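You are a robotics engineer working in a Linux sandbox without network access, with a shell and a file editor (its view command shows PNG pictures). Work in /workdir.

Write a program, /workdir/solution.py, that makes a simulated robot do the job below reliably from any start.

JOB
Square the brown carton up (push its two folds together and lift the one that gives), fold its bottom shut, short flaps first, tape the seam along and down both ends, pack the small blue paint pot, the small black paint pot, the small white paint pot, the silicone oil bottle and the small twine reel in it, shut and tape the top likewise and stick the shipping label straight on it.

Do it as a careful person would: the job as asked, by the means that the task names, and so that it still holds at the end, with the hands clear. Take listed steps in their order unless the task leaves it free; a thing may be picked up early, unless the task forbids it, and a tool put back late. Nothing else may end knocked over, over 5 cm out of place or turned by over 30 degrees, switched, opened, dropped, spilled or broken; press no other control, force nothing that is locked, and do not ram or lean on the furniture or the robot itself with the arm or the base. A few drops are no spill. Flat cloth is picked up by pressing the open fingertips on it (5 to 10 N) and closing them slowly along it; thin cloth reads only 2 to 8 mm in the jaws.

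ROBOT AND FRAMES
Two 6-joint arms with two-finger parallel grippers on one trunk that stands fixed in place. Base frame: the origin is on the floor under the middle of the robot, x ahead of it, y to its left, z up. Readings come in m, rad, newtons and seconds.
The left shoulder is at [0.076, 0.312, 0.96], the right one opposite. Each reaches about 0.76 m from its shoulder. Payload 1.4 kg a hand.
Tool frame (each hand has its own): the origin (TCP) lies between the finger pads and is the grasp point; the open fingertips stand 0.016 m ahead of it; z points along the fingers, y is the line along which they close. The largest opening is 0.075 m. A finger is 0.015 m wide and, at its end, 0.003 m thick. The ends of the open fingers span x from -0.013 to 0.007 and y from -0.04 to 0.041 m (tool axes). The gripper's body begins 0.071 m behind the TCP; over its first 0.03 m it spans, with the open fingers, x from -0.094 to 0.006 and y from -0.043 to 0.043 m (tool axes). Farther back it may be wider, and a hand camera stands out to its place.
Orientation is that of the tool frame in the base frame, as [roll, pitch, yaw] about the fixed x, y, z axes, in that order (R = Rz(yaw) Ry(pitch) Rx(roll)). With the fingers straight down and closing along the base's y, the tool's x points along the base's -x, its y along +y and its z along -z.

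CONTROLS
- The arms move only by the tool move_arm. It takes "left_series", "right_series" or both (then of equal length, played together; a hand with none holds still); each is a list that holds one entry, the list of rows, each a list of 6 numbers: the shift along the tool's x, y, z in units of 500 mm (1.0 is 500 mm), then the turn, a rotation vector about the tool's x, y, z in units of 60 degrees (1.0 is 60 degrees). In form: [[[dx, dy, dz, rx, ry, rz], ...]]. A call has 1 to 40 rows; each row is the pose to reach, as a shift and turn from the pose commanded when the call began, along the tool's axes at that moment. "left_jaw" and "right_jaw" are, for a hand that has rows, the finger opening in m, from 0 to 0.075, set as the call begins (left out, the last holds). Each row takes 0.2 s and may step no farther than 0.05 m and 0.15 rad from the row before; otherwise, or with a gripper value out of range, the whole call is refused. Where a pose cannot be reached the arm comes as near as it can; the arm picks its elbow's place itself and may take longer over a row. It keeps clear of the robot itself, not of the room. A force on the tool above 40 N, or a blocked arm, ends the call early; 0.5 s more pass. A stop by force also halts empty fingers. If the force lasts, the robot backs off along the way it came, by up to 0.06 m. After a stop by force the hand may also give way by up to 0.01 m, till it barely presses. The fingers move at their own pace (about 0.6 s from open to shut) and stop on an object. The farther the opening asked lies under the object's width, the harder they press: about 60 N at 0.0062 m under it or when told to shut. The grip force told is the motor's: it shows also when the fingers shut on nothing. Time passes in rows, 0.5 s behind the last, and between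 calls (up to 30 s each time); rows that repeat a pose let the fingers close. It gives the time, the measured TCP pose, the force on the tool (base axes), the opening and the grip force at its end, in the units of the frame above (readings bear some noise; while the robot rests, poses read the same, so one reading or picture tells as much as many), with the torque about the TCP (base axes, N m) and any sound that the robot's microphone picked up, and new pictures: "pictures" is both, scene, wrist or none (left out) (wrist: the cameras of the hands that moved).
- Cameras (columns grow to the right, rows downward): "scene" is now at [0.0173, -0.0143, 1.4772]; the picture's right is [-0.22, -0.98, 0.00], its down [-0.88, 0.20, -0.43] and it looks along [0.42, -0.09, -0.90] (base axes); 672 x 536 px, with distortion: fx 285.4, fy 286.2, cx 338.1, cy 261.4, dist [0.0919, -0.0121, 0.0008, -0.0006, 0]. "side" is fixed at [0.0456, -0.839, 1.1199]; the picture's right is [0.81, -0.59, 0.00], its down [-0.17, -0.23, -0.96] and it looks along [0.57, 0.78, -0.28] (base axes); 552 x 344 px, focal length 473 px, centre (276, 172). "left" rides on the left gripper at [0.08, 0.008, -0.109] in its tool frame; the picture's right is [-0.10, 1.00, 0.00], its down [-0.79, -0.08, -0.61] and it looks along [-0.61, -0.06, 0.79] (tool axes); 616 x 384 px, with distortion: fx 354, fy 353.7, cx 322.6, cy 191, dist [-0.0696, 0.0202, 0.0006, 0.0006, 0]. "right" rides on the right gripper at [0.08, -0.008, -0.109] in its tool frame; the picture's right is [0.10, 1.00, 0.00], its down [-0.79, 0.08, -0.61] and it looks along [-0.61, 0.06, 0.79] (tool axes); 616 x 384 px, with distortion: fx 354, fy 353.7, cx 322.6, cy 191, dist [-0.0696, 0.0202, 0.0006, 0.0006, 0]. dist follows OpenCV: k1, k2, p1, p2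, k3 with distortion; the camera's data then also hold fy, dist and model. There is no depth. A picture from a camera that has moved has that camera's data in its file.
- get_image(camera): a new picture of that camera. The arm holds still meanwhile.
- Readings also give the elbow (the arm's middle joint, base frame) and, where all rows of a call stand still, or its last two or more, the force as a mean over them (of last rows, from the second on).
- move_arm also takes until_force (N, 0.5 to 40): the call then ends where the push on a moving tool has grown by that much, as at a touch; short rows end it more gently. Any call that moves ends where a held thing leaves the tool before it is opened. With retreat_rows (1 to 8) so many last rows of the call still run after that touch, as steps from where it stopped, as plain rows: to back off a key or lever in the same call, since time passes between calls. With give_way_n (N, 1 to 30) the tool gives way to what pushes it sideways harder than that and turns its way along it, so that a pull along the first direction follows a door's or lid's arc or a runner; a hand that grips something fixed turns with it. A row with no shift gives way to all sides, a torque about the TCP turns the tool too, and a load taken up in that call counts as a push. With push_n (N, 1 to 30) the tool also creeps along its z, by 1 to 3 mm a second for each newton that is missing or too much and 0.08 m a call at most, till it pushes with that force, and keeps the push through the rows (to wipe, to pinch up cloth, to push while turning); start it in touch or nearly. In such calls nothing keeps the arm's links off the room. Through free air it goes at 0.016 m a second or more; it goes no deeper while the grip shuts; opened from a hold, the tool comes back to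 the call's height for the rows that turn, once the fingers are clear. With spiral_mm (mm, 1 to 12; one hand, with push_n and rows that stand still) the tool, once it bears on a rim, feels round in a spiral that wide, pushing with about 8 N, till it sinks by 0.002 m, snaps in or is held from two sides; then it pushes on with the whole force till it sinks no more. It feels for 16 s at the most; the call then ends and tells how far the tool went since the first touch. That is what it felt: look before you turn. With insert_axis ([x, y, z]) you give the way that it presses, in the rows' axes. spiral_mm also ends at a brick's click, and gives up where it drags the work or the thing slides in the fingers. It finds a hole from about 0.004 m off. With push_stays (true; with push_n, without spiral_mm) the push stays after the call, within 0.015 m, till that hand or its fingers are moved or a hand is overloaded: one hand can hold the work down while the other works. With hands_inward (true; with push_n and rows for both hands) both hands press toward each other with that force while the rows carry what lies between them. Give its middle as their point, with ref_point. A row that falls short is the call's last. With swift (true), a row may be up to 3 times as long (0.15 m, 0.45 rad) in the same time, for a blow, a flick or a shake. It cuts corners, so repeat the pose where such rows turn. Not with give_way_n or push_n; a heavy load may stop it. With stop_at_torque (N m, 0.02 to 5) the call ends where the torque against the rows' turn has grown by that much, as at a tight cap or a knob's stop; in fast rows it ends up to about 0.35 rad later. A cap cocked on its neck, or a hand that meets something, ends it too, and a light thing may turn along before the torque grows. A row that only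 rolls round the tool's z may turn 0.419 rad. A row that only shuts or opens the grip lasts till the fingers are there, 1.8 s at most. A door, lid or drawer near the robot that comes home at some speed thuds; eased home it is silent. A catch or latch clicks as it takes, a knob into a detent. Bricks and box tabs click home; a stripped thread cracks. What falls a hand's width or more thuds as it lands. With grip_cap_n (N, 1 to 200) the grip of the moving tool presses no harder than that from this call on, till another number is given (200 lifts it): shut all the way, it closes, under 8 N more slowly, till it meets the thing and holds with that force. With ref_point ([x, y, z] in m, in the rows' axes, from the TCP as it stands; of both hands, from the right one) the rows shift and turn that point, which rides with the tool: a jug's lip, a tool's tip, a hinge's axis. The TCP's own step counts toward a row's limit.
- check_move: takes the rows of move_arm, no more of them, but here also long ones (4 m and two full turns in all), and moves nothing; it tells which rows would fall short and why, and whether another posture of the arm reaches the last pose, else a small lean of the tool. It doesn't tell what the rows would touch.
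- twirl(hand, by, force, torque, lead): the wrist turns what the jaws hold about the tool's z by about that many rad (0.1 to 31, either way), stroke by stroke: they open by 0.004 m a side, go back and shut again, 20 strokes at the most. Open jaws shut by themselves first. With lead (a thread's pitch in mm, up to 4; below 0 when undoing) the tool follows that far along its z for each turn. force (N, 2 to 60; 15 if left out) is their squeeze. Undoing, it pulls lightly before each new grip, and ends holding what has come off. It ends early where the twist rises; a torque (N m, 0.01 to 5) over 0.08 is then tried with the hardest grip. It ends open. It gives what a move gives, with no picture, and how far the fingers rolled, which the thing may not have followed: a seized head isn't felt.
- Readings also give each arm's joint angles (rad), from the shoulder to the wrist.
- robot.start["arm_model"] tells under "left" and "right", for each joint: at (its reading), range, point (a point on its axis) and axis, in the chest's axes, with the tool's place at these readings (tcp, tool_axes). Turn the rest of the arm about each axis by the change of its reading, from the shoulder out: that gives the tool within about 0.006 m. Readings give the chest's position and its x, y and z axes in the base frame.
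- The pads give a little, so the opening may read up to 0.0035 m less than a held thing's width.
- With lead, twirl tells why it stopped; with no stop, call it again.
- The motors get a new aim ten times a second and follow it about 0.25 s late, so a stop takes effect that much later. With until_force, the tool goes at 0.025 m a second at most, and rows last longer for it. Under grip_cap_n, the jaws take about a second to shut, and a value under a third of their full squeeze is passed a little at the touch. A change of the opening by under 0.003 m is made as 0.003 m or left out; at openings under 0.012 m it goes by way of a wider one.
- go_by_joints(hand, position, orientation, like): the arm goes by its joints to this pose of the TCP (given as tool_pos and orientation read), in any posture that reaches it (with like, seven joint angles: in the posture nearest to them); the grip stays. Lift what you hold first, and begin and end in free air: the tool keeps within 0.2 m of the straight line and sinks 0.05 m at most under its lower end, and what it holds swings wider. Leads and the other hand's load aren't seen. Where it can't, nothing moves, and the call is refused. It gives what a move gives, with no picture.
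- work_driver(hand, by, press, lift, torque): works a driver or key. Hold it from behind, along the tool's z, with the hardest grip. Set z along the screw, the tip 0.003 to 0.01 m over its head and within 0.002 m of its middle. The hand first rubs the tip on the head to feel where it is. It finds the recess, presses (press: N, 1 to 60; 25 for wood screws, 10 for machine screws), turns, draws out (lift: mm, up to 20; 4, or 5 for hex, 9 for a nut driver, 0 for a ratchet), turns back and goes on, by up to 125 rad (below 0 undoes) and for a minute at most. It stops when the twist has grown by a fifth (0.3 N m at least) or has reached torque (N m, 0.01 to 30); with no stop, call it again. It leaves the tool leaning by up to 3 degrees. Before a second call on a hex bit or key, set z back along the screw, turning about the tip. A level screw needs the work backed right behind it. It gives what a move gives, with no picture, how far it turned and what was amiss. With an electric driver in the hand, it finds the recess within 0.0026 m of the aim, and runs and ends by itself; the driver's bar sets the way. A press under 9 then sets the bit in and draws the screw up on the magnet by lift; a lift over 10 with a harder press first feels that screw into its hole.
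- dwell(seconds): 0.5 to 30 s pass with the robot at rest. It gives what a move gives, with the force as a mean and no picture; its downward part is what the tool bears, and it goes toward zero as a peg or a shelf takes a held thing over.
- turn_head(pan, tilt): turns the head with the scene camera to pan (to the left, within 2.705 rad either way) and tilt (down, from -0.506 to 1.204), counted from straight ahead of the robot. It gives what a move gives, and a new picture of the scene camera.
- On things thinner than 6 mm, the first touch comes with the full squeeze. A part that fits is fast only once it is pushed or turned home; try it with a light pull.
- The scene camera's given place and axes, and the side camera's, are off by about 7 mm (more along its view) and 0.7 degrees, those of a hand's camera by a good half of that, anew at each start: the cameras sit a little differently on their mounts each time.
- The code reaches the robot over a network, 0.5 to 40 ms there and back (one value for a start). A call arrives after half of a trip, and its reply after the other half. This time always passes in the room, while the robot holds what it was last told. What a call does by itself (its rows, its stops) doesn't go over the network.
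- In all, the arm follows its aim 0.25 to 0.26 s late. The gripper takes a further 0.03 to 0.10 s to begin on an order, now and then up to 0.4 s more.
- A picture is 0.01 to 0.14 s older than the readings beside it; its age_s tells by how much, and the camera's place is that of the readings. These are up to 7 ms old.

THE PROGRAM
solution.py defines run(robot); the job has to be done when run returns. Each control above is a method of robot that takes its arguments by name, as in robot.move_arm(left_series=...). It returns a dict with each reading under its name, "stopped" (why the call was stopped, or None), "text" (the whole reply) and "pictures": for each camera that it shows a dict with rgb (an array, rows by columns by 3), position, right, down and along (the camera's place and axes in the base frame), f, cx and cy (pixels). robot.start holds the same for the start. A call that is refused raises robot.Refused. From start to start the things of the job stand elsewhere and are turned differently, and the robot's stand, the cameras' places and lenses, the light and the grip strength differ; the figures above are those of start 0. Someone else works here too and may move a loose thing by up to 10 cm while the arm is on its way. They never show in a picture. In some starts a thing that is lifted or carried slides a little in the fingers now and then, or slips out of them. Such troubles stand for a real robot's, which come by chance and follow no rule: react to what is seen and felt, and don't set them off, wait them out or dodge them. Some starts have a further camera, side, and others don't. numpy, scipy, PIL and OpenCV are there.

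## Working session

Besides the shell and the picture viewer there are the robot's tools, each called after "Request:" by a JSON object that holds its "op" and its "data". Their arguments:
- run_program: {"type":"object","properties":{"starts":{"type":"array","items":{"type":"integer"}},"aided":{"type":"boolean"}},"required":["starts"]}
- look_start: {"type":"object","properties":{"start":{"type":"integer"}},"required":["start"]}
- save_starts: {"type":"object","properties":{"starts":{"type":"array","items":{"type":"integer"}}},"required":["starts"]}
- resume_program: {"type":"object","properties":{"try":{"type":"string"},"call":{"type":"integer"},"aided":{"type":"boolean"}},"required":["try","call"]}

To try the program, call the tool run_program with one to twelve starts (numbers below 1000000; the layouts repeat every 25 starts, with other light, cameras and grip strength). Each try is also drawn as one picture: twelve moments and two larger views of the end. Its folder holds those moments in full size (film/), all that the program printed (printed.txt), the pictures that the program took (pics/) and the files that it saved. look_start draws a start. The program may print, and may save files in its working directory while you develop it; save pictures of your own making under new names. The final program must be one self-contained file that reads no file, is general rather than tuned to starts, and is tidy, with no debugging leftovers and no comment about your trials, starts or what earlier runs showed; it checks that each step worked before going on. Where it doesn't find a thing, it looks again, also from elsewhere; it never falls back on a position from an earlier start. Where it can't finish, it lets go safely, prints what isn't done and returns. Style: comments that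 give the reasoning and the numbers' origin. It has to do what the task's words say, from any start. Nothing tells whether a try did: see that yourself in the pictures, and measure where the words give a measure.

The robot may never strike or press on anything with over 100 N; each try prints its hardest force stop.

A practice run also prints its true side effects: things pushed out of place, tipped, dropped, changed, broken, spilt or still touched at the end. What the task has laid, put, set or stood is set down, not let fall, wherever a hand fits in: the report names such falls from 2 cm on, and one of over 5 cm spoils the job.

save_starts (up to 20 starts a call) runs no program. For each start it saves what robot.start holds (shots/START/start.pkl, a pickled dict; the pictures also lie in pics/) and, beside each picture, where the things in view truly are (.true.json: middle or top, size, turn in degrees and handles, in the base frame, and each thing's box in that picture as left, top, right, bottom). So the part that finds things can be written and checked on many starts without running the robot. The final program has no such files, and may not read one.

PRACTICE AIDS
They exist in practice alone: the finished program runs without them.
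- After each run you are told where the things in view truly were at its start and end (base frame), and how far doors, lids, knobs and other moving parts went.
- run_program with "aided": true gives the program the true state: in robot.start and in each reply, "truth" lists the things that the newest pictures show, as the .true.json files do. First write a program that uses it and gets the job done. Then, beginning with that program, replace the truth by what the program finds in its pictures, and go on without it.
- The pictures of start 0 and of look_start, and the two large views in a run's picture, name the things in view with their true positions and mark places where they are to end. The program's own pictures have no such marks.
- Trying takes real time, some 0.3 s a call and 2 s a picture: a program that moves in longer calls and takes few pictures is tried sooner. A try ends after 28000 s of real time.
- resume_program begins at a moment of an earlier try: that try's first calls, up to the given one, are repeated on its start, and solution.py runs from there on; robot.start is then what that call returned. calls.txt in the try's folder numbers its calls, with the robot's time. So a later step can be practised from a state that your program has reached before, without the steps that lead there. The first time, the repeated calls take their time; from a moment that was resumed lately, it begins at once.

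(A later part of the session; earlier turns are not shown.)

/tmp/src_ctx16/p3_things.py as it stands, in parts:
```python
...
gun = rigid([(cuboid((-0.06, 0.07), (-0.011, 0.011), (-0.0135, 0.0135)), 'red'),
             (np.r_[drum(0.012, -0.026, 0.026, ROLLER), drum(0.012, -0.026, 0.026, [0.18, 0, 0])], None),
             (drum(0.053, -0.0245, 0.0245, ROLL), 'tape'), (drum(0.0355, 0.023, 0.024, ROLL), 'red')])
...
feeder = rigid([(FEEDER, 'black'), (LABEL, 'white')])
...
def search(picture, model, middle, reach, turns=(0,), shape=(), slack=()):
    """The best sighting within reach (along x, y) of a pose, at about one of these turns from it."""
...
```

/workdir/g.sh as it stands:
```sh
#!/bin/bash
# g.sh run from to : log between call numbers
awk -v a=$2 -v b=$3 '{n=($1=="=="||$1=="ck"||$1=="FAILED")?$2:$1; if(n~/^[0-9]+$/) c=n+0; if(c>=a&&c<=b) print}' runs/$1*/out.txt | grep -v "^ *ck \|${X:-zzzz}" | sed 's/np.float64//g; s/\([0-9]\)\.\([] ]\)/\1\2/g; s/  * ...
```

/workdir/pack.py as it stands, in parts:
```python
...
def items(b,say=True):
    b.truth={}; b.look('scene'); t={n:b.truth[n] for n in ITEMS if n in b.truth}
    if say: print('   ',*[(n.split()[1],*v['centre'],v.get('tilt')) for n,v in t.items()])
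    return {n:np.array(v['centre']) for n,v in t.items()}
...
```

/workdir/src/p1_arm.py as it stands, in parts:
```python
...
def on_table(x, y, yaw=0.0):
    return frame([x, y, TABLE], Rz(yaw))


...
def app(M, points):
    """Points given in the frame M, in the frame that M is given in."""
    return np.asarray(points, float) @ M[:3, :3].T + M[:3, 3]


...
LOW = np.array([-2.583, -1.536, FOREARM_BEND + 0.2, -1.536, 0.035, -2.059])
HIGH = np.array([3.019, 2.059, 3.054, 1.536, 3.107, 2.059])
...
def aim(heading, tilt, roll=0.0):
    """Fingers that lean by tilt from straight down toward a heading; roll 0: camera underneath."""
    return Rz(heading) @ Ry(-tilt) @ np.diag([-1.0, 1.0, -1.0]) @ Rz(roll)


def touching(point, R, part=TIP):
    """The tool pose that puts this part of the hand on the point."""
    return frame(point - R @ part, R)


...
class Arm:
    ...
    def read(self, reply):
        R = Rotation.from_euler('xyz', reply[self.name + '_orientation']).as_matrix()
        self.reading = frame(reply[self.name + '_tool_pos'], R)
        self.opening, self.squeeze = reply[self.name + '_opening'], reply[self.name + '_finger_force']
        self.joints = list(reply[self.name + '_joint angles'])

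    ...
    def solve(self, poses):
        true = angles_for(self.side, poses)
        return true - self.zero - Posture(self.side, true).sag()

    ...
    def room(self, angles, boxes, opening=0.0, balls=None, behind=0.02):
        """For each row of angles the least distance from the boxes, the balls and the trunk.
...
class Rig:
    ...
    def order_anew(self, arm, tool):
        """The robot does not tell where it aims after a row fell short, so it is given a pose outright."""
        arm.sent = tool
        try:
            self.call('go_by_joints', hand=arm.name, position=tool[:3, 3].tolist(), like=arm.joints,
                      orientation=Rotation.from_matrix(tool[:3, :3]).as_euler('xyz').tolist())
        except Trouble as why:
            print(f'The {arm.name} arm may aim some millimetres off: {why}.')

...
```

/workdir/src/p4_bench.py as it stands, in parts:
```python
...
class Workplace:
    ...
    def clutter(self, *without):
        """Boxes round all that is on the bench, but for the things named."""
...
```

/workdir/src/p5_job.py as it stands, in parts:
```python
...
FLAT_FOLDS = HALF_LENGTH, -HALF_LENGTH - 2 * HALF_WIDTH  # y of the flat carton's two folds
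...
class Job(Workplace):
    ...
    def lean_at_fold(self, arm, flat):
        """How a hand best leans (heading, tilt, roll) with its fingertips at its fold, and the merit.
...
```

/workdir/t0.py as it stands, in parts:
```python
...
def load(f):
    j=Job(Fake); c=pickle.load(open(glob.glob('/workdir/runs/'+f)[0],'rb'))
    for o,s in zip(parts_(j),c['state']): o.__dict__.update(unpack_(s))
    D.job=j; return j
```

View /workdir/runs/120_start42/film.png

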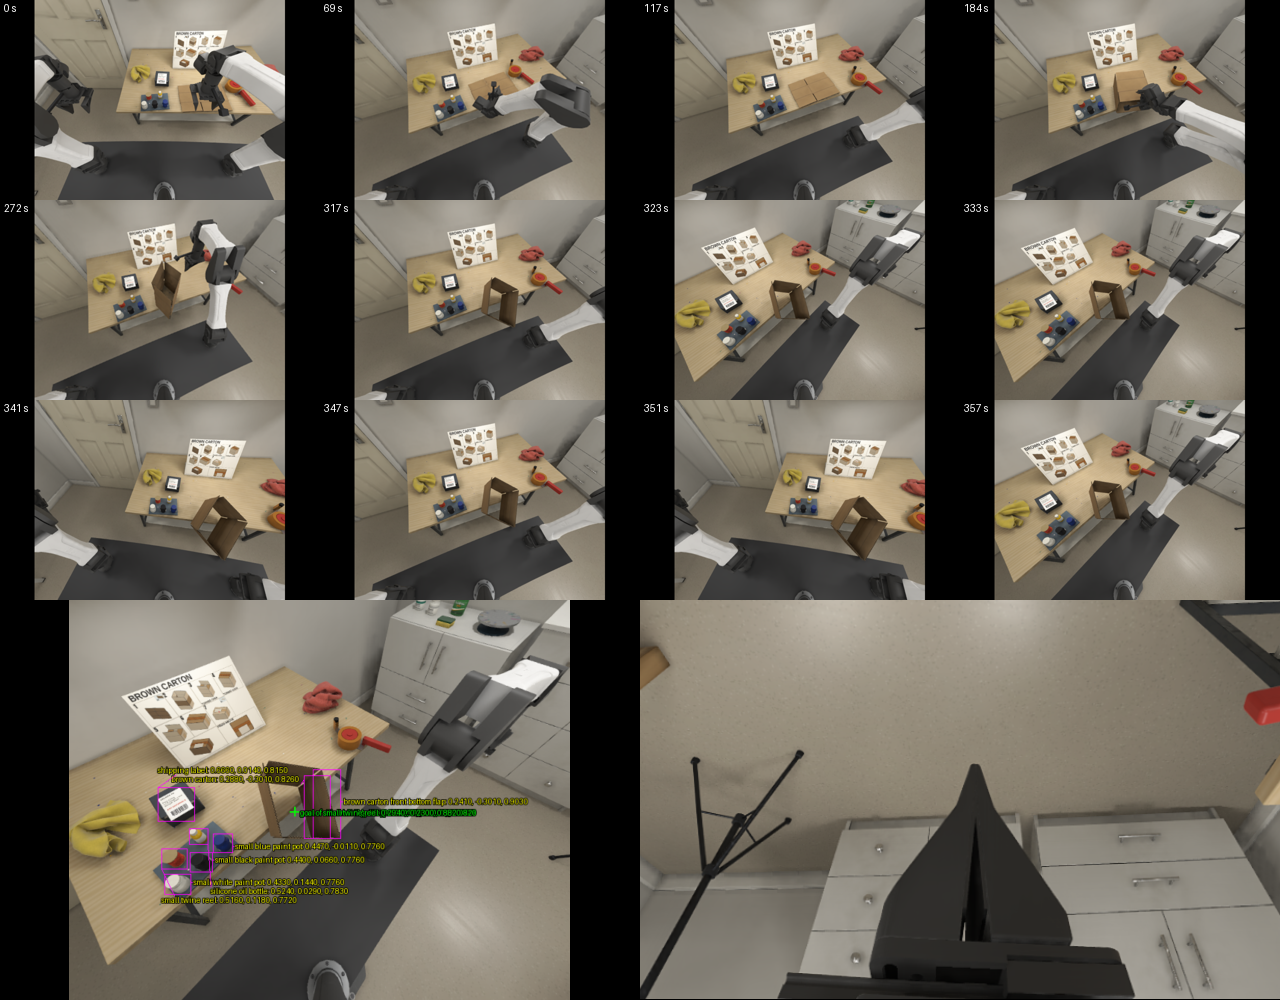

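```bash
cd /workdir && grep -n "bottle\|blue" runs/120_start44/out.txt | sed 's/np.float64//g; s/  */ /g' | cut -c1-150 | head -8; W=200 ./g.sh 120_start44 240 256; W=200 ./g.sh 120_start44 498 562 | head -60
```

```text
6: 37 see blue paint pot [ 0.3 -0.106] 0 1.00 0.90 1.2 e [-6. -3.] 0 
9: 37 see oil bottle [ 0.388 -0.087] 0 0.88 0.62 1.7 e [-2. -6.] 0 
219:== 559 t868 (780s) pack the blue paint pot
222: 562 UNSURE blue paint pot [ 0.3 -0.106] 0 0.03 0.22 8.5 e [ -4. -24.] 0 
223: 562 see blue paint pot [ 0.298 -0.086] 0 1.00 0.92 1.2 e [-6. -4.] 0 
228: 562 UNSURE oil bottle [ 0.388 -0.087] 0 0.00 0.02 10.0 e [ 21. -70.] 90 
229: 562 UNSURE oil bottle [ 0.343 -0.032] 0 0.34 0.32 2.2 e [-24. -15.] 90 
230: 563 UNSURE oil bottle [ 0.343 -0.032] 0 0.35 0.33 2.1 e [-24. -15.] 90 
 247 bent 3.9 r [37 -73 212] o4 F[1 1 5]
 248 C [0.394 -0.293] 5 [87 -1 95 45 95] 0.97 0.90 0.6 e [-8 -3] bb=42 fb=-1 lb=94 rb=96
 lost 249 ['left'] 
 DEV 249 left 825mm 67deg [2.13 0.36 -0.23 -0.86 -0.14 1.62] 29 STOP
 lost 251 ['left'] 
 DEV 251 left 823mm 67deg [2.12 0.36 -0.23 -0.86 -0.14 1.61] 30 STOP
 lost 256 ['left'] 
 498 C [0.406 -0.294] -1 [88 90 90 88 90] 0.96 0.86 0.5 e 
 end 194 [-0.02 -0.107 0.116] [0.032 -0.107 0.172] [0.008 -0.107 0.144]
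 covered 1.0
== 502 t770 (693s) turn the carton over
 503 C [0.406 -0.294] -1 [88 90 90 88 90] 0.96 0.86 0.5 e 
 flip (np.int64(-60), 20, -60) (np.int64(40), 10, 30) [0.199 0.016] [0.106 0.018]
 504 C [0.406 -0.294] -1 [88 90 90 87 90] 0.97 0.86 0.5 e 
 507 C [0.406 -0.294] -1 [88 90 90 87 90] 0.96 0.82 0.6 e [-7 -4] lb=93 rb=95 lw=88
 511 flip l [-48 111 106] o0 F[-0 10 1] r [-45 -110 105] o0 F[1 -9 1]
 512 flip l [-52 111 104] o0 F[-1 8 -1] r [-42 -110 124] o0 F[-0 -10 -2]
 513 flip l [-46 112 140] o0 F[-1 10 -1] r [-55 -109 132] o0 F[-0 -9 -0]
 514 flip l [-46 109 172] o0 F[2 8 0] r [-62 -109 144] o0 F[-0 -9 -3]
 515 flip l [-45 106 160] o0 F[-3 10 1] r [-21 -114 163] o0 F[1 -10 -0]
 516 flip l [19 110 154] o0 F[-1 10 1] r [14 -112 168] o0 F[-1 -8 -0]
 517 flip l [59 111 150] o0 F[-2 10 -0] r [56 -112 160] o0 F[-1 -9 0]
 518 flip l [79 112 141] o0 F[-2 10 -1] r [76 -112 145] o0 F[-2 -8 2]
 519 flip l [78 111 126] o0 F[-3 11 0] r [82 -113 123] o0 F[-1 -8 1]
 523 SURE carton [0.351 -0.29] -3 [95 90 90 90 90] 0.69 0.85 0.8 e 
 524 SURE carton [0.351 -0.29] -3 [94 90 89 90 90] 0.68 0.86 0.8 e 
 526 SURE carton [0.353 -0.294] -3 [95 90 90 90 90] 0.60 0.81 0.9 e 
 528 SURE carton [0.35 -0.288] -3 [94 90 90 90 90] 0.71 0.86 0.7 e 
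 end 196 [-0.024 -0.107 0.048] [0.096 -0.107 0.164] [0.068 -0.107 0.072]
 tilt 46 [0.089 -0.004]
 533 C [0.393 -0.293] -3 [91] 0.91 0.91 0.7 e [-7 -2] -1 
 535 C [0.393 -0.292] -3 [91] 0.97 0.70 0.7 e [-7 -1] -1 bb=90 lw=88
 SHORT 537 right hand out of reach, approached as far as the arm can row 3 (row 3: the arm would meet the robot's body; short by 0.009 m and 0.0 rad)
 542 tip 18 r [31 10 215] o3 F[-2 -1 0]
 543 tip 24 r [-61 -4 211] o3 F[1 -1 -0]
 544 tip 36 r [-15 -3 226] o3 F[0 0 0]
 546 up r [172 -3 148] o20 F[-2 0 -1]
 548 out r [167 -3 193] o60 F[1 0 -2]
 550 C [0.424 -0.295] 5 [92 2 1 -2 -1] 0.87 0.90 0.6 e 
 551 SURE carton [0.425 -0.295] 5 [92 89 90 90 90] 0.75 0.87 0.7 e 
 552 SURE carton [0.425 -0.295] 5 [92 89 90 90 90] 0.74 0.87 0.7 e 
 554 SURE carton [0.426 -0.297] 5 [92 89 90 90 90] 0.71 0.85 0.6 e 
 556 SURE carton [0.425 -0.293] 5 [92 89 90 90 90] 0.73 0.87 0.7 e 
 end 167 [-0.016 -0.107 0] [0.028 -0.107 0.052] [0.004 -0.107 0.028]
== 559 t868 (780s) pack the blue paint pot
 561 C [0.424 -0.295] 5 [92 2 0 -8 -1] 1.00 0.95 0.6 e 
 562 UNSURE blue paint pot [0.3 -0.106] 0 0.03 0.22 8.5 e [-4 -24] 0 
 562 see blue paint pot [0.298 -0.086] 0 1.00 0.92 1.2 e [-6 -4] 0 
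 562 UNSURE black paint pot [0.308 -0.031] 0 0.19 0.31 4.0 e [-2 -25] 0 
 562 see black paint pot [0.307 -0.01] 0 0.97 0.77 1.5 e [-3 -4] 0 
 562 UNSURE white paint pot [0.324 0.046] -1 0.09 0.13 8.0 e [12 -26] 0 
 562 see white paint pot [0.309 0.067] -1 1.00 0.84 1.2 e [-3 -5] 0 
 562 UNSURE oil bottle [0.388 -0.087] 0 0.00 0.02 10.0 e [21 -70] 90 
 562 UNSURE oil bottle [0.343 -0.032] 0 0.34 0.32 2.2 e [-24 -15] 90 
```

View /workdir/runs/120_start44/film.png

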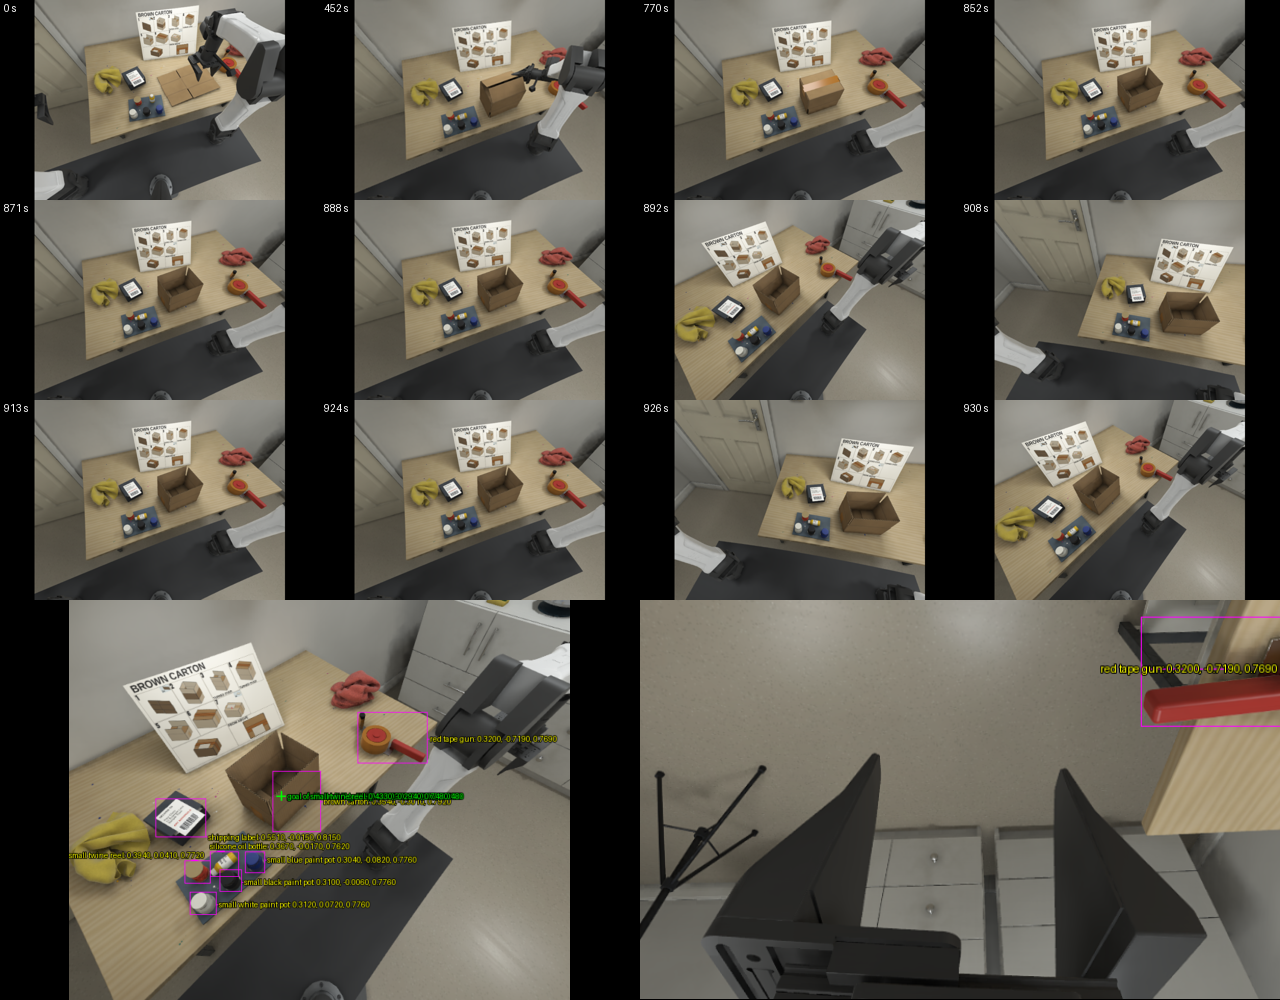

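```bash
cd /workdir && W=200 ./g.sh 120_start44 56 125 | head -50; cat > crop.py <<'E'
import sys,glob,cv2,json,numpy as np,re
# crop.py run from to x y z halfsize(m) [cols]: scene pictures cropped round a point
run,a,b=sys.argv[1],int(sys.argv[2]),int(sys.argv[3]); P=np.array([float(x) for x in sys.argv[4:7]]); h=float(sys.argv[7]); cols=int(sys.argv[8]) if len(sys.argv)>8 else 5
cam=sys.argv[9] if len(sys.argv)>9 else 'scene'
ims=[]; last=None
for f in sorted(glob.glob(f'runs/{run}/pics/*_{cam}.png'),key=lambda f:int(re.search(r'(\d+)_\w+\.png',f)[1])):
    n=int(re.search(r'(\d+)_\w+\.png',f)[1])
    try: last=json.load(open(f[:-4]+'.json'))
    except Exception: pass
    if not a<=n<=b: continue
    c=last; d=P-np.array(c['position']); z=d@c['along']; u=c['cx']+c['f']*(d@c['right'])/z; v=c['cy']+c['f']*(d@c['down'])/z; k=125/(c['f']*h/z)
    im=cv2.warpAffine(cv2.imread(f),np.array([[k,0,125-k*u],[0,k,125-k*v]]),(250,250),flags=cv2.INTER_CUBIC); cv2.putText(im,str(n),(2,14),0,0.5,(0,255,255)); ims.append(im)
print(len(ims)); ims=ims[:20]
while len(ims)%cols: ims.append(np.zeros_like(ims[0]))
cv2.imwrite('v/m.png',np.vstack([np.hstack(ims[i:i+cols]) for i in range(0,len(ims),cols)]))
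E
ls runs/120_start44/pics | grep scene.png | head -30 | tr '\n' ' '
```

```text
 56 see tape gun [0.209 -0.745] 5 0.99 0.79 1.5 e [-11 -0 0] -1 
 rest [0.22 -0.75] 5 flat [0.43 -0.225] 0 ((-60, 36, -90), array([0.839, -0.003])) ((62, 45, 90), array([0.264, 0.016])) home [0.41 -0.296]
== 56 t107 (123s) square the carton up
 57 C [0.442 -0.284] 5 [2] 1.00 0.95 0.6 e [-7 -5] 0 
 58 C [0.442 -0.284] 5 [2] 1.00 0.95 0.6 e [-7 -5] 0 
 60 C [0.442 -0.284] 5 [2] 1.00 0.69 0.6 e [-7 -5] 0 lw=2
 67 UNSURE carton [0.446 -0.227] 0 [2] 0.45 0.79 4.5 e [-8 14] -1 
 67 C [0.447 -0.246] 0 [2] 1.00 0.95 0.6 e [-7 -5] -1 
 68 C [0.447 -0.246] 0 [2] 1.00 0.95 0.6 e [-7 -5] -1 
 70 C [0.447 -0.246] 0 [2] 1.00 0.71 0.6 e [-7 -5] -1 lw=2
 77 UNSURE carton [0.442 -0.231] -3 [2] 0.43 0.82 4.7 e [-6 10] -1 
 77 C [0.441 -0.246] -3 [2] 1.00 0.95 0.6 e [-7 -5] -1 
 78 C [0.441 -0.246] -3 [2] 1.00 0.95 0.6 e [-7 -5] -1 
 80 C [0.441 -0.246] -3 [2] 1.00 0.71 0.6 e [-7 -5] -1 lw=2
 87 C [0.438 -0.233] -2 [2] 1.00 0.95 0.5 e [-7 -5] 0 
 leans (-50, 42, -90) -0.27 [0.698 -0.004] 35 38 90 [0.892 0.014]
 88 C [0.438 -0.233] -2 [2] 1.00 0.95 0.5 e [-7 -5] 0 
 91 C [0.438 -0.234] -2 [2] 1.00 0.91 0.5 e [-7 -6] 0 lw=2
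 95 F4 a0 l [-6 106 -0] o0 F[-0 6 3] r [2 -272 3] o8 F[-1 -6 3]
 96 F12 a0 l [-7 110 -3] o0 F[-0 14 3] r [5 -274 2] o8 F[1 -16 0]
 97 F12 a12 l [-7 110 -3] o0 F[0 12 2] r [9 -269 38] o8 F[2 -16 1]
 98 F6 a20 l [-7 108 -2] o0 F[-1 9 5] r [8 -260 55] o8 F[-0 -9 1]
 99 F2 a40 l [-7 107 -1] o0 F[-0 2 3] r [11 -232 101] o8 F[0 -5 1]
 102 85 l [-7 107 -1] o0 F[-2 3 3] r [-4 -117 153] o8 F[2 -3 2]
 103 top l [-7 107 -1] o0 F[-2 2 3] r [-2 -103 152] o9 F[1 -1 7]
 105 free r [-3 -103 153] o9 F[1 -2 6]
 106 over r [-3 -22 112] o8 F[-3 -6 12]
 107 back r [-13 -81 146] o8 F[1 -0 2]
 108 off r [1 -112 226] o8 F[-0 -0 -0]
 110 C [0.427 -0.246] -7 [78] 0.96 0.92 0.6 e [-6 -5] 0 
== 110 t203 (209s) stand it up
 tilt 46 [0.097 0.002]
 111 C [0.427 -0.246] -7 [78] 0.94 0.92 0.6 e [-6 -5] 0 
 113 C [0.428 -0.246] -7 [78] 0.98 0.72 0.8 e [-5 -5] 0 lb=1 bt=-1 lw=78
 119 tip 18 r [54 20 223] o3 F[-2 1 -2]
 120 tip 36 r [10 -1 256] o3 F[-1 0 -3]
 121 tip 45 r [-27 -2 275] o3 F[1 0 -0]
 123 up r [166 -3 218] o20 F[-1 0 0]
 125 out r [176 -6 285] o60 F[0 0 -0]
000_scene.png 004_scene.png 005_scene.png 006_scene.png 046_scene.png 047_scene.png 048_scene.png 049_scene.png 069_scene.png 070_scene.png 071_scene.png 073_scene.png 081_scene.png 082_scene.png 084_scene.png 092_scene.png 093_scene.png 095_scene.png 103_scene.png 104_scene.png 108_scene.png 130_scene.png 131_scene.png 133_scene.png 149_scene.png 150_scene.png 151_scene.png 153_scene.png 163_scene.png 165_scene.png 
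```

```bash
cd /workdir && python3 crop.py 120_start44 69 165 0.39 -0.1 0.78 0.2 5
```

```text
22
```

View /workdir/v/m.png

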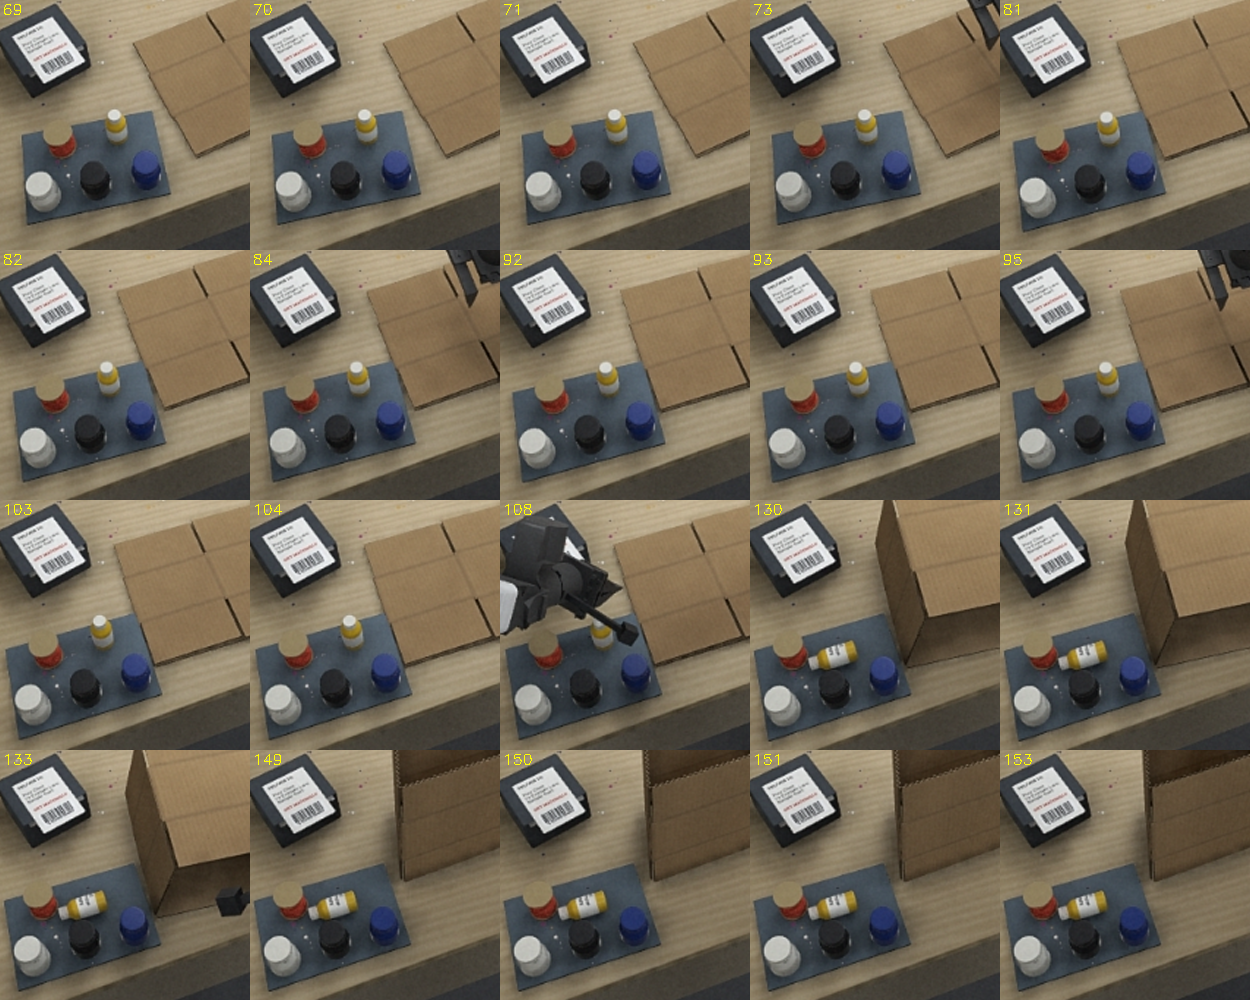

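```bash
cd /workdir && cat t0.py; cat > /tmp/t1.py <<'E'
exec(open('t0.py').read())
j=load('120_start44/ck0056.pkl')
print(j.edge, {i.name:p[:2,3].round(3) for i,p in j.items.items()}, j.feeder[:2,3], j.gun[:2,3])
for x in (0.40,0.43,0.46,0.49):
  for y in np.arange(-0.39,-0.2,0.03):
    s=''
    for yaw in (-20,-10,0,10,20):
        f=on_table(x,y,yaw)
        l,m=j.lean_at_fold(j.left,f); cl=j.left.chosen
        r,m2=j.lean_at_fold(j.right,f); cr=j.right.chosen
        s+=f' | {yaw} {l[0]},{l[1]},{l[2]} j{cl[0]:.2f} r{cl[1]*1000:.0f} R{m2:.2f}'
    print(x,round(y,2),s)
E
python /tmp/t1.py; sed -n '/^def hand_points/,/^class /p' src/p1_arm.py | head -40
```

```text
import sys,pickle,numpy as np,glob
S={'__name__':'sol'}; exec(compile(open('/workdir/solution.py').read(),'solution.py','exec'),S); globals().update({k:v for k,v in S.items() if k[0]!='_'}); unpack_=S['unpack_']
class Fake:
    class Refused(Exception): pass
    start=pickle.load(open('/workdir/shots/0/start.pkl','rb'))
def load(f):
    j=Job(Fake); c=pickle.load(open(glob.glob('/workdir/runs/'+f)[0],'rb'))
    for o,s in zip(parts_(j),c['state']): o.__dict__.update(unpack_(s))
    D.job=j; return j
0.2300000000000001 {'blue paint pot': array([ 0.3  , -0.106]), 'black paint pot': array([ 0.312, -0.029]), 'white paint pot': array([0.325, 0.047]), 'oil bottle': array([ 0.388, -0.087]), 'twine reel': array([0.399, 0.003])} [ 0.547 -0.021] [ 0.209 -0.745]
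0.4 -0.39  | -20 -60,54,-90 j0.12 r18 R-0.48 | -10 -70,48,-90 j0.21 r17 R-0.56 | 0 -80,42,-90 j0.18 r16 R-1.04 | 10 -80,42,-90 j0.58 r16 R-1.06 | 20 -80,42,-90 j0.57 r15 R-0.93
0.4 -0.36  | -20 -60,48,-90 j0.29 r16 R-0.37 | -10 -70,42,-90 j0.32 r15 R-0.55 | 0 -80,42,-90 j0.52 r16 R-0.57 | 10 -80,42,-90 j0.78 r16 R-0.97 | 20 -80,42,-90 j0.59 r15 R-0.91
0.4 -0.33  | -20 -60,42,-90 j0.37 r13 R-0.24 | -10 -70,42,-90 j0.58 r15 R-0.47 | 0 -80,36,-90 j0.55 r14 R-0.50 | 10 -90,36,-90 j0.68 r15 R-0.91 | 20 -90,36,90 j0.32 r14 R-0.87
0.4 -0.3  | -20 -70,42,-90 j0.29 r3 R-0.22 | -10 -90,48,-90 j0.31 r7 R-0.38 | 0 -80,42,-90 j0.90 r-5 R-0.42 | 10 -80,30,90 j0.25 r1 R-0.38 | 20 -80,30,90 j0.47 r1 R-0.70
0.4 -0.27  | -20 -50,42,-90 j0.94 r-8 R-0.04 | -10 -70,42,-90 j0.93 r-5 R-0.30 | 0 -80,42,-90 j1.04 r-9 R-0.34 | 10 -80,36,-90 j0.89 r-5 R-0.24 | 20 -80,36,-90 j0.68 r-9 R-0.54
0.4 -0.24  | -20 -40,54,-90 j0.77 r-6 R0.00 | -10 -60,42,-90 j0.96 r-8 R-0.04 | 0 -70,42,-90 j0.94 r-9 R-0.10 | 10 -70,42,-90 j0.74 r-11 R-0.04 | 20 -70,42,-90 j0.54 r-12 R-0.04
0.4 -0.21  | -20 -40,48,-90 j0.83 r-12 R0.00 | -10 -60,42,-90 j1.01 r-9 R0.00 | 0 -80,42,-90 j1.05 r-13 R0.00 | 10 -50,42,-90 j0.44 r-9 R-0.01 | 20 -70,30,-90 j0.58 r-8 R-0.03
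0.43 -0.39  | -20 -50,54,-90 j0.11 r15 R-0.54 | -10 -60,48,-90 j0.19 r15 R-0.57 | 0 -70,42,-90 j0.14 r14 R-1.04 | 10 -80,42,-90 j0.35 r16 R-0.96 | 20 -80,42,-90 j0.59 r15 R-0.90
0.43 -0.36  | -20 -50,54,-90 j0.47 r15 R-0.47 | -10 -70,48,-90 j0.21 r18 R-0.55 | 0 -80,42,-90 j0.22 r17 R-0.64 | 10 -80,42,-90 j0.63 r16 R-0.91 | 20 -80,42,-90 j0.63 r15 R-0.88
0.43 -0.33  | -20 -60,48,-90 j0.25 r9 R-0.41 | -10 -70,42,-90 j0.30 r12 R-0.47 | 0 -70,42,-90 j0.72 r14 R-0.48 | 10 -90,42,-90 j0.66 r17 R-0.89 | 20 -90,42,90 j0.28 r15 R-0.73
0.43 -0.3  | -20 -60,42,-90 j0.31 r-6 R-0.38 | -10 -80,42,-90 j0.20 r-0 R-0.38 | 0 -80,36,-90 j0.54 r2 R-0.35 | 10 -70,42,90 j0.39 r0 R-0.42 | 20 -70,42,90 j0.59 r3 R-0.54
0.43 -0.27  | -20 -30,60,-90 j0.62 r-11 R-0.04 | -10 -50,42,-90 j0.79 r-8 R-0.31 | 0 -70,42,-90 j0.94 r-8 R-0.26 | 10 -80,42,-90 j0.91 r-7 R-0.23 | 20 -70,36,90 j0.57 r-5 R-0.52
0.43 -0.24  | -20 -50,54,90 j0.14 r-18 R0.00 | -10 -40,54,-90 j0.64 r-6 R-0.04 | 0 -70,42,-90 j0.97 r-9 R-0.04 | 10 -70,42,-90 j0.78 r-9 R-0.03 | 20 -70,42,-90 j0.58 r-10 R-0.51
0.43 -0.21  | -20 -50,60,90 j0.14 r-15 R0.00 | -10 -60,60,90 j0.16 r-12 R0.00 | 0 -50,42,-90 j0.68 r-7 R0.00 | 10 -80,36,-90 j1.01 r-8 R-0.01 | 20 -90,42,-90 j0.96 r-9 R-0.04
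0.46 -0.39  | -20 -60,60,90 j0.13 r6 R-0.54 | -10 -70,54,90 j0.11 r13 R-0.57 | 0 -70,54,-90 j0.34 r19 R-1.03 | 10 -70,42,-90 j0.26 r14 R-0.91 | 20 -80,42,-90 j0.38 r15 R-0.88
0.46 -0.36  | -20 -50,54,-90 j0.09 r6 R-0.51 | -10 -60,48,-90 j0.20 r15 R-0.55 | 0 -70,42,-90 j0.18 r14 R-0.94 | 10 -80,42,-90 j0.39 r16 R-0.88 | 20 -80,42,-90 j0.65 r16 R-0.75
0.46 -0.33  | -20 -50,48,-90 j0.23 r9 R-0.41 | -10 -60,42,-90 j0.27 r5 R-0.48 | 0 -80,42,-90 j0.18 r13 R-0.41 | 10 -80,42,-90 j0.64 r16 R-0.86 | 20 -90,42,-90 j0.73 r17 R-0.57
0.46 -0.3  | -20 -60,48,-90 j0.13 r-11 R-0.38 | -10 -60,48,90 j0.16 r-7 R-0.38 | 0 -70,42,90 j0.16 r1 R-0.37 | 10 -70,36,-90 j0.75 r7 R-0.74 | 20 -70,48,90 j0.54 r8 R-0.52
0.46 -0.27  | -20 -50,54,90 j0.14 r-17 R-0.07 | -10 -60,48,90 j0.13 r-11 R-0.24 | 0 -70,42,90 j0.13 r-8 R-0.22 | 10 -70,42,90 j0.33 r-5 R-0.05 | 20 -70,42,90 j0.52 r-6 R-0.51
0.46 -0.24  | -20 -50,54,90 j0.11 r-17 R0.00 | -10 -60,48,90 j0.09 r-11 R-0.04 | 0 -70,36,90 j0.08 r-5 R-0.02 | 10 -70,42,-90 j0.81 r-6 R-0.04 | 20 -70,42,-90 j0.62 r-6 R-0.51
0.46 -0.21  | -20 -50,60,90 j0.11 r-12 R0.00 | -10 -60,54,90 j0.09 r-7 R0.00 | 0 -60,48,90 j0.25 r-10 R0.00 | 10 -60,36,-90 j0.69 r-3 R-0.03 | 20 -80,42,-90 j0.83 r-7 R-0.49
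0.49 -0.39  | -20 -50,60,90 j0.14 r-12 R-0.54 | -10 -70,60,90 j0.12 r11 R-0.56 | 0 -60,54,-90 j0.26 r17 R-0.92 | 10 -80,48,90 j0.24 r15 R-0.88 | 20 -90,42,90 j0.25 r17 R-0.76
0.49 -0.36  | -20 -60,60,90 j0.09 r6 R-0.51 | -10 -50,54,-90 j0.35 r14 R-0.54 | 0 -60,48,-90 j0.38 r15 R-0.88 | 10 -70,42,-90 j0.31 r14 R-0.86 | 20 -80,42,-90 j0.44 r16 R-0.61
0.49 -0.33  | -20 -40,54,-90 j0.38 r-5 R-0.41 | -10 -60,48,-90 j0.13 r2 R-0.44 | 0 -70,42,-90 j0.14 r6 R-0.84 | 10 -80,42,90 j0.18 r11 R-0.76 | 20 -80,42,-90 j0.68 r16 R-0.52
0.49 -0.3  | -20 -50,48,-90 j0.11 r-11 R-0.37 | -10 -60,48,90 j0.13 r-6 R-0.35 | 0 -70,42,90 j0.13 r3 R-0.25 | 10 -80,36,90 j0.14 r10 R-0.60 | 20 -80,36,90 j0.34 r9 R-0.51
0.49 -0.27  | -20 -50,54,90 j0.11 r-17 R-0.10 | -10 -60,48,90 j0.10 r-7 R-0.21 | 0 -70,48,90 j0.12 r-7 R-0.09 | 10 -50,42,-90 j0.48 r-2 R-0.52 | 20 -70,30,-90 j0.63 r-2 R-0.51
0.49 -0.24  | -20 -50,54,90 j0.08 r-17 R0.00 | -10 -60,48,90 j0.06 r-8 R-0.04 | 0 -60,42,90 j0.23 r-13 R-0.01 | 10 -50,48,-90 j0.52 r-3 R-0.04 | 20 -70,36,-90 j0.66 r-6 R-0.49
0.49 -0.21  | -20 -60,48,-90 j0.45 r-34 R0.00 | -10 -50,60,90 j0.24 r-12 R0.00 | 0 -60,54,90 j0.23 r-9 R-0.01 | 10 -70,36,90 j0.21 r-9 R-0.04 | 20 -60,36,-90 j0.53 r-1 R-0.49
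def hand_points(opening):
    return np.r_[finger_points(opening, 1), finger_points(opening, -1), HAND_BODY, HAND_CAMERA]


class Load:
```

```bash
cd /workdir && cat > /tmp/t1.py <<'E'
exec(open('t0.py').read())
j=load('120_start44/ck0056.pkl')
arm=j.right
print(LOW,HIGH)
for x,y,yaw in ((0.40,-0.33,-20),(0.43,-0.33,-10),(0.43,-0.345,-10),(0.43,-0.33,0),(0.43,-0.36,-20),(0.46,-0.345,0)):
    f=on_table(x,y,yaw); print(x,y,yaw)
    for h in (5,15,25,35,44,53):
        s=''
        for t in (22,30,38,45):
            for roll in (90,):
                P=[touching(app(f,[0,FLAT_FOLDS[1]-0.017,z]),f[:3,:3]@aim(h,t,roll)) for z in (0,0.04)]
                q=arm.solve(P); sp=np.minimum(q-LOW,HIGH-q).min(0); room=arm.room(q.clip(LOW,HIGH),j.clutter('carton'),0,behind=0).min()
                s+=f' | t{t} j{sp.argmin()} {sp.min():.2f} r{room*1000:.0f}'
        print('  ',h,s)
E
python /tmp/t1.py; grep -h "leans" runs/1[12]*/out.txt | awk '{print $(NF-4),$(NF-3),$(NF-2)}' | sort | uniq -c
```

```text
[-2.583 -1.536  0.44  -1.536  0.035 -2.059] [3.019 2.059 3.054 1.536 3.107 2.059]
0.4 -0.33 -20
   5  | t22 j2 1.00 r14 | t30 j2 0.89 r13 | t38 j2 0.80 r16 | t45 j2 0.73 r21
   15  | t22 j2 1.09 r6 | t30 j2 1.00 r10 | t38 j2 0.93 r11 | t45 j4 0.84 r10
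   25  | t22 j3 1.02 r5 | t30 j4 1.05 r1 | t38 j4 0.91 r5 | t45 j4 0.79 r7
   35  | t22 j3 0.91 r-2 | t30 j3 0.97 r1 | t38 j4 0.88 r-4 | t45 j4 0.76 r-2
   44  | t22 j3 0.81 r-3 | t30 j3 0.83 r-9 | t38 j3 0.83 r-4 | t45 j4 0.76 r-9
   53  | t22 j3 0.71 r-3 | t30 j3 0.69 r-10 | t38 j3 0.65 r-17 | t45 j3 0.60 r-16
0.43 -0.33 -10
   5  | t22 j3 1.06 r-3 | t30 j4 1.14 r-10 | t38 j4 1.03 r-16 | t45 j4 0.92 r-22
   15  | t22 j3 0.95 r-9 | t30 j4 1.09 r-10 | t38 j4 0.96 r-17 | t45 j4 0.84 r-25
   25  | t22 j3 0.84 r-10 | t30 j3 0.94 r-16 | t38 j4 0.91 r-17 | t45 j4 0.78 r-25
   35  | t22 j3 0.71 r-10 | t30 j3 0.77 r-16 | t38 j3 0.81 r-22 | t45 j4 0.76 r-25
   44  | t22 j3 0.59 r-10 | t30 j3 0.60 r-16 | t38 j3 0.60 r-22 | t45 j3 0.58 r-27
   53  | t22 j3 0.47 r-10 | t30 j3 0.44 r-16 | t38 j3 0.38 r-22 | t45 j3 0.30 r-28
0.43 -0.345 -10
   5  | t22 j3 1.02 r-11 | t30 j4 1.14 r-16 | t38 j4 1.02 r-17 | t45 j4 0.91 r-25
   15  | t22 j3 0.91 r-14 | t30 j3 1.05 r-16 | t38 j4 0.95 r-22 | t45 j4 0.83 r-25
   25  | t22 j3 0.79 r-18 | t30 j3 0.89 r-20 | t38 j4 0.90 r-22 | t45 j4 0.78 r-28
   35  | t22 j3 0.66 r-18 | t30 j3 0.71 r-23 | t38 j3 0.75 r-25 | t45 j4 0.76 r-28
   44  | t22 j3 0.53 r-18 | t30 j3 0.54 r-23 | t38 j3 0.53 r-27 | t45 j3 0.50 r-28
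   53  | t22 j3 0.40 r-18 | t30 j3 0.36 r-23 | t38 j3 0.28 r-28 | t45 j3 0.19 r-28
0.43 -0.33 0
   5  | t22 j3 0.88 r-10 | t30 j3 1.05 r-15 | t38 j4 0.99 r-18 | t45 j4 0.88 r-24
   15  | t22 j3 0.76 r-12 | t30 j3 0.89 r-15 | t38 j4 0.93 r-22 | t45 j4 0.81 r-26
   25  | t22 j3 0.62 r-15 | t30 j3 0.70 r-17 | t38 j2 0.77 r-22 | t45 j4 0.77 r-28
   35  | t22 j2 0.45 r-16 | t30 j2 0.48 r-19 | t38 j2 0.49 r-22 | t45 j2 0.48 r-28
   44  | t22 j2 0.23 r-10 | t30 j2 0.19 r-15 | t38 j2 0.10 r-18 | t45 j2 -0.10 r-27
   53  | t22 j2 -0.21 r-15 | t30 j2 -0.21 r-21 | t38 j2 -0.21 r-26 | t45 j2 -0.21 r-31
0.43 -0.36 -20
   5  | t22 j3 1.14 r-7 | t30 j2 1.08 r-7 | t38 j2 0.98 r-9 | t45 j2 0.91 r-7
   15  | t22 j3 1.04 r-10 | t30 j4 1.10 r-10 | t38 j4 0.98 r-11 | t45 j4 0.86 r-14
   25  | t22 j3 0.93 r-13 | t30 j3 1.05 r-16 | t38 j4 0.92 r-14 | t45 j4 0.80 r-16
   35  | t22 j3 0.82 r-17 | t30 j3 0.89 r-18 | t38 j4 0.89 r-22 | t45 j4 0.76 r-21
   44  | t22 j3 0.71 r-19 | t30 j3 0.73 r-22 | t38 j3 0.75 r-23 | t45 j3 0.74 r-28
   53  | t22 j3 0.60 r-18 | t30 j3 0.58 r-23 | t38 j3 0.54 r-26 | t45 j3 0.49 r-28
0.46 -0.345 0
   5  | t22 j2 0.69 r-14 | t30 j2 0.86 r-18 | t38 j2 0.99 r-22 | t45 j4 0.89 r-27
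   15  | t22 j2 0.51 r-10 | t30 j2 0.67 r-15 | t38 j2 0.78 r-22 | t45 j4 0.82 r-24
   25  | t22 j2 0.27 r-7 | t30 j2 0.41 r-12 | t38 j2 0.51 r-17 | t45 j2 0.57 r-24
   35  | t22 j2 -0.21 r-23 | t30 j2 -0.08 r-12 | t38 j2 0.01 r-17 | t45 j2 0.02 r-24
   44  | t22 j2 -0.21 r-28 | t30 j2 -0.21 r-20 | t38 j2 -0.21 r-29 | t45 j2 -0.21 r-29
   53  | t22 j2 -0.21 r-22 | t30 j2 -0.21 r-20 | t38 j2 -0.21 r-24 | t45 j2 -0.21 r-29
      1 35 38 90
      7 35 45 90
      1 38 90 [0.282
      2 44 38 90
      4 44 45 90
      1 45 90 [0.295
      1 45 90 [0.304
      1 45 90 [0.384
      1 45 90 [0.467
      1 45 90 [0.486
      5 53 45 90
      3 62 38 90
     12 62 45 90
```

```bash
cd /workdir && cat d2.sh; cat dry*.py | head -90 | cut -c1-220
```

```text
#!/bin/bash
# dry runs split over two processes
A=(); B=(); i=0; for s in "$@"; do if (( i++ % 2 )); then B+=($s); else A+=($s); fi; done
cd /workdir; export OMP_NUM_THREADS=1; python dry.py ${A[@]} > /tmp/a.txt 2>&1 & python dry.py ${B[@]} > /tmp/b.txt 2>&1; wait; cat /tmp/a.txt /tmp/b.txt | sed "s/np.float64//g; s/array//g; s/'//g"
"""dry run on the 25 layouts: ideal arms, things are where they are expected"""
import sys,pickle,os,traceback; sys.path.insert(0,'/workdir/src')
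import numpy as np,lay
L=pickle.load(open('/workdir/layouts.pkl','rb')); src=open('/workdir/solution.py').read().replace('abs(x) > 0.014 or not 0.045 < y < 0.095','False'); S={'__name__':'sol'}; exec(compile(src,'solution.py','exec'),S); globa
S['check']=S['check_held']=S['trace']=lambda *a,**k:None
class Fake:
    class Refused(Exception): pass
    def __init__(s,n): s.start=pickle.load(open(f'/workdir/shots/{n}/start.pkl','rb'))
def send(self,rows,jaw,options):
    for arm,Q in rows.items():
        tools=Posture(arm.side,Q).tools; arm.sent=tools[-1]; q=arm.ordered; arm.reading=Posture(arm.side,q).tools[0]
        if jaw is not None: arm.opening=jaw
        Q=angles_for(arm.side,tools); Q=Q-arm.__dict__.get("ahead",0); fr=[f for f in traceback.extract_stack() if f.filename=='solution.py']; where=[f'{f.name}:{f.lineno}' for f in fr if f.name not in('play','go','lead'
        skip=('carton','handle','gun',*ITEMS) if 'gun' in where else ('carton',*([cur[0]] if cur[0] else []))
        c=arm.room(Q,job.clutter(*skip),arm.opening,behind=0).min(); o=arm.room(Q,[],arm.opening,arm.other.balls()).min()
        if job.carton and any(f.name in('travel','pack') for f in fr) and not any(f.name=='wring' for f in fr):
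            cc=arm.room(Q,job.carton.plates(job.carton.pose,job.carton.square,*job.carton.flaps),arm.opening).min()
            if cc<0.008: warn.setdefault(where+' carton',[]).append(round(cc*1000))
        if c<0.005: warn.setdefault(where+' room',[]).append(round(c*1000))
        elif o<-0.0: warn.setdefault(where+' other',[]).append(round(o*1000))
Rig.send=send
_target=Arm.target
def target(self,pose,push=ZERO,part=TIP,lag=0.0):
    q=_target(self,pose,push,part,lag); push=push*min(1,8/(np.linalg.norm(push)+1e-6)); q=_target(self,pose,push,part,lag); a=np.degrees(np.linalg.norm(turn_between(pose,self.posture(q-lag-self.give(self.solve(pose)[0].c
    self.ahead=self.give(self.solve(pose)[0].clip(LOW,HIGH),push,part)
    if a>8:
        where=[f'{f.name}:{f.lineno}' for f in traceback.extract_stack() if f.filename=='solution.py' and f.name not in('play','go','lead','travel','grip','<listcomp>','<dictcomp>')][-1]; warn.setdefault(where+' lean',[]
    return q
Arm.target=target; Arm.lag=lambda s,*a:np.zeros(6); Arm.angles=property(lambda s:s.ordered-s.give(s.ordered))
def grip(self,jaw,force=None):
    f=traceback.extract_stack()[-2].name; self.squeeze=3; self.opening=jaw or (0.021 if 'gun' in f else cur[0].held if cur[0] else 0.007 if 'crease' in f else 0.003); return self.opening
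Arm.grip=grip
Workplace.track=lambda self,what,model,pose,turns=(0,),shape=(),*a,**k:Sighting([None],pose,np.array(shape,float),ZERO,1,1)
Workplace.see_gun_in_hand=lambda s:s.grip; Workplace.feel_gun=lambda s:None
def climb(self,z):
    for zz in (z,-0.02,0.0155): self.move(-0.119,zz,np.array([0,4.,0]))
    self.move(-0.1,0.0155,-6*UP); return -0.119
Roller.climb=climb
def move(self,y,z,push=ZERO):
    pose=self.pose(self.carton,y,z,np.interp(y,[-0.11,-0.05,0.04],[0,2,15]))@self.grip; self.arm.target(pose,self.carton.pose[:3,:3]@push,self.part); self.arm.go(pose)
Roller.move=move
Roller.run=lambda s,end:[s.move(y,0.0155,-6*UP) for y in np.linspace(s.place[1],end,4)]
Standing.raised_flaps=lambda s,p:s.flaps
cur=[None]; ONLY=os.environ.get('ONLY','').split(',') if os.environ.get('ONLY') else None
def which(self):
    if self.carton.rim==BOTTOM_UP: self.park(); self.look_at_end(); self.lying=self.carton.pose@frame([0.03,0,0]); self.carton=None; self.square=90.0
    else: self.look_at_end()
Workplace.see_which_way_up=which; Job.check_tape=lambda s:s.look_at_end()
Workplace.locate_item=lambda s,item,*a,**k:s.items[item]
_take=Job.take_item
def take_item(self,arm,item,*a):
    r=_take(self,arm,item,*a); m=(p.draw([drum(item.width/2+0.003,0,item.height,self.items[item][:3,3])])>0)&(p.draw([drum(0.024,0,i.height,M[:3,3]) for i,M in self.items.items() if i is not item])==0)
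    if apart(self.items[item],first[item])<0.01: p.layers['mat'][m]=1; p.layers['bench'][m]=0
    return r
Job.take_item=take_item
for n in map(int,sys.argv[1:]):
    o=L[n]; job=Job(Fake(n)); warn={}; p=Picture.__new__(Picture); p.__dict__.update(o['pic'].__dict__); p.layers={}; p.layers['bench']=np.maximum(p.layer('bench'),((p.draw([a for a,_ in flat_carton(o['flat'])])>0)|p.hid
    job.edge=o['edge']; job.lying=o['flat']; job.feeder=o['feeder']; job.items=dict(zip(ITEMS,[o['items'][k] for k in (0,1,2,4,3)]))
    job.gun=job.gun_home=frame([job.edge+0.14,min(a[:,1].min() for a,_ in flat_carton(job.lying))-0.14,0.769],Rz(-6))
    first=dict(job.items); print('#',n,end=' ')
    if os.path.exists('/workdir/dryhook.py'): exec(open('/workdir/dryhook.py').read())
    for name,step in job.steps()[1:]:
        cur[0]=next((i for i in ITEMS if name.endswith(i.name)),None)
        if ONLY and name=='square the carton up': job.carton=Standing(job.home.copy(),UPRIGHT if 'over' not in ONLY else BOTTOM_UP,90.0); job.carton.flaps+=90*('over' in ONLY)
        if ONLY and 'label' in name: job.carton.flaps=SHUT.copy(); job.items={}
        if ONLY and not any(w in name for w in ONLY+['make room']): continue
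        try: step()
        except Trouble as e: print('  FAILED',name,e,[f'{f.name}:{f.lineno}' for f in traceback.extract_tb(e.__traceback__)][1:]); break
    print('   ',{k:min(v) for k,v in warn.items()})
```

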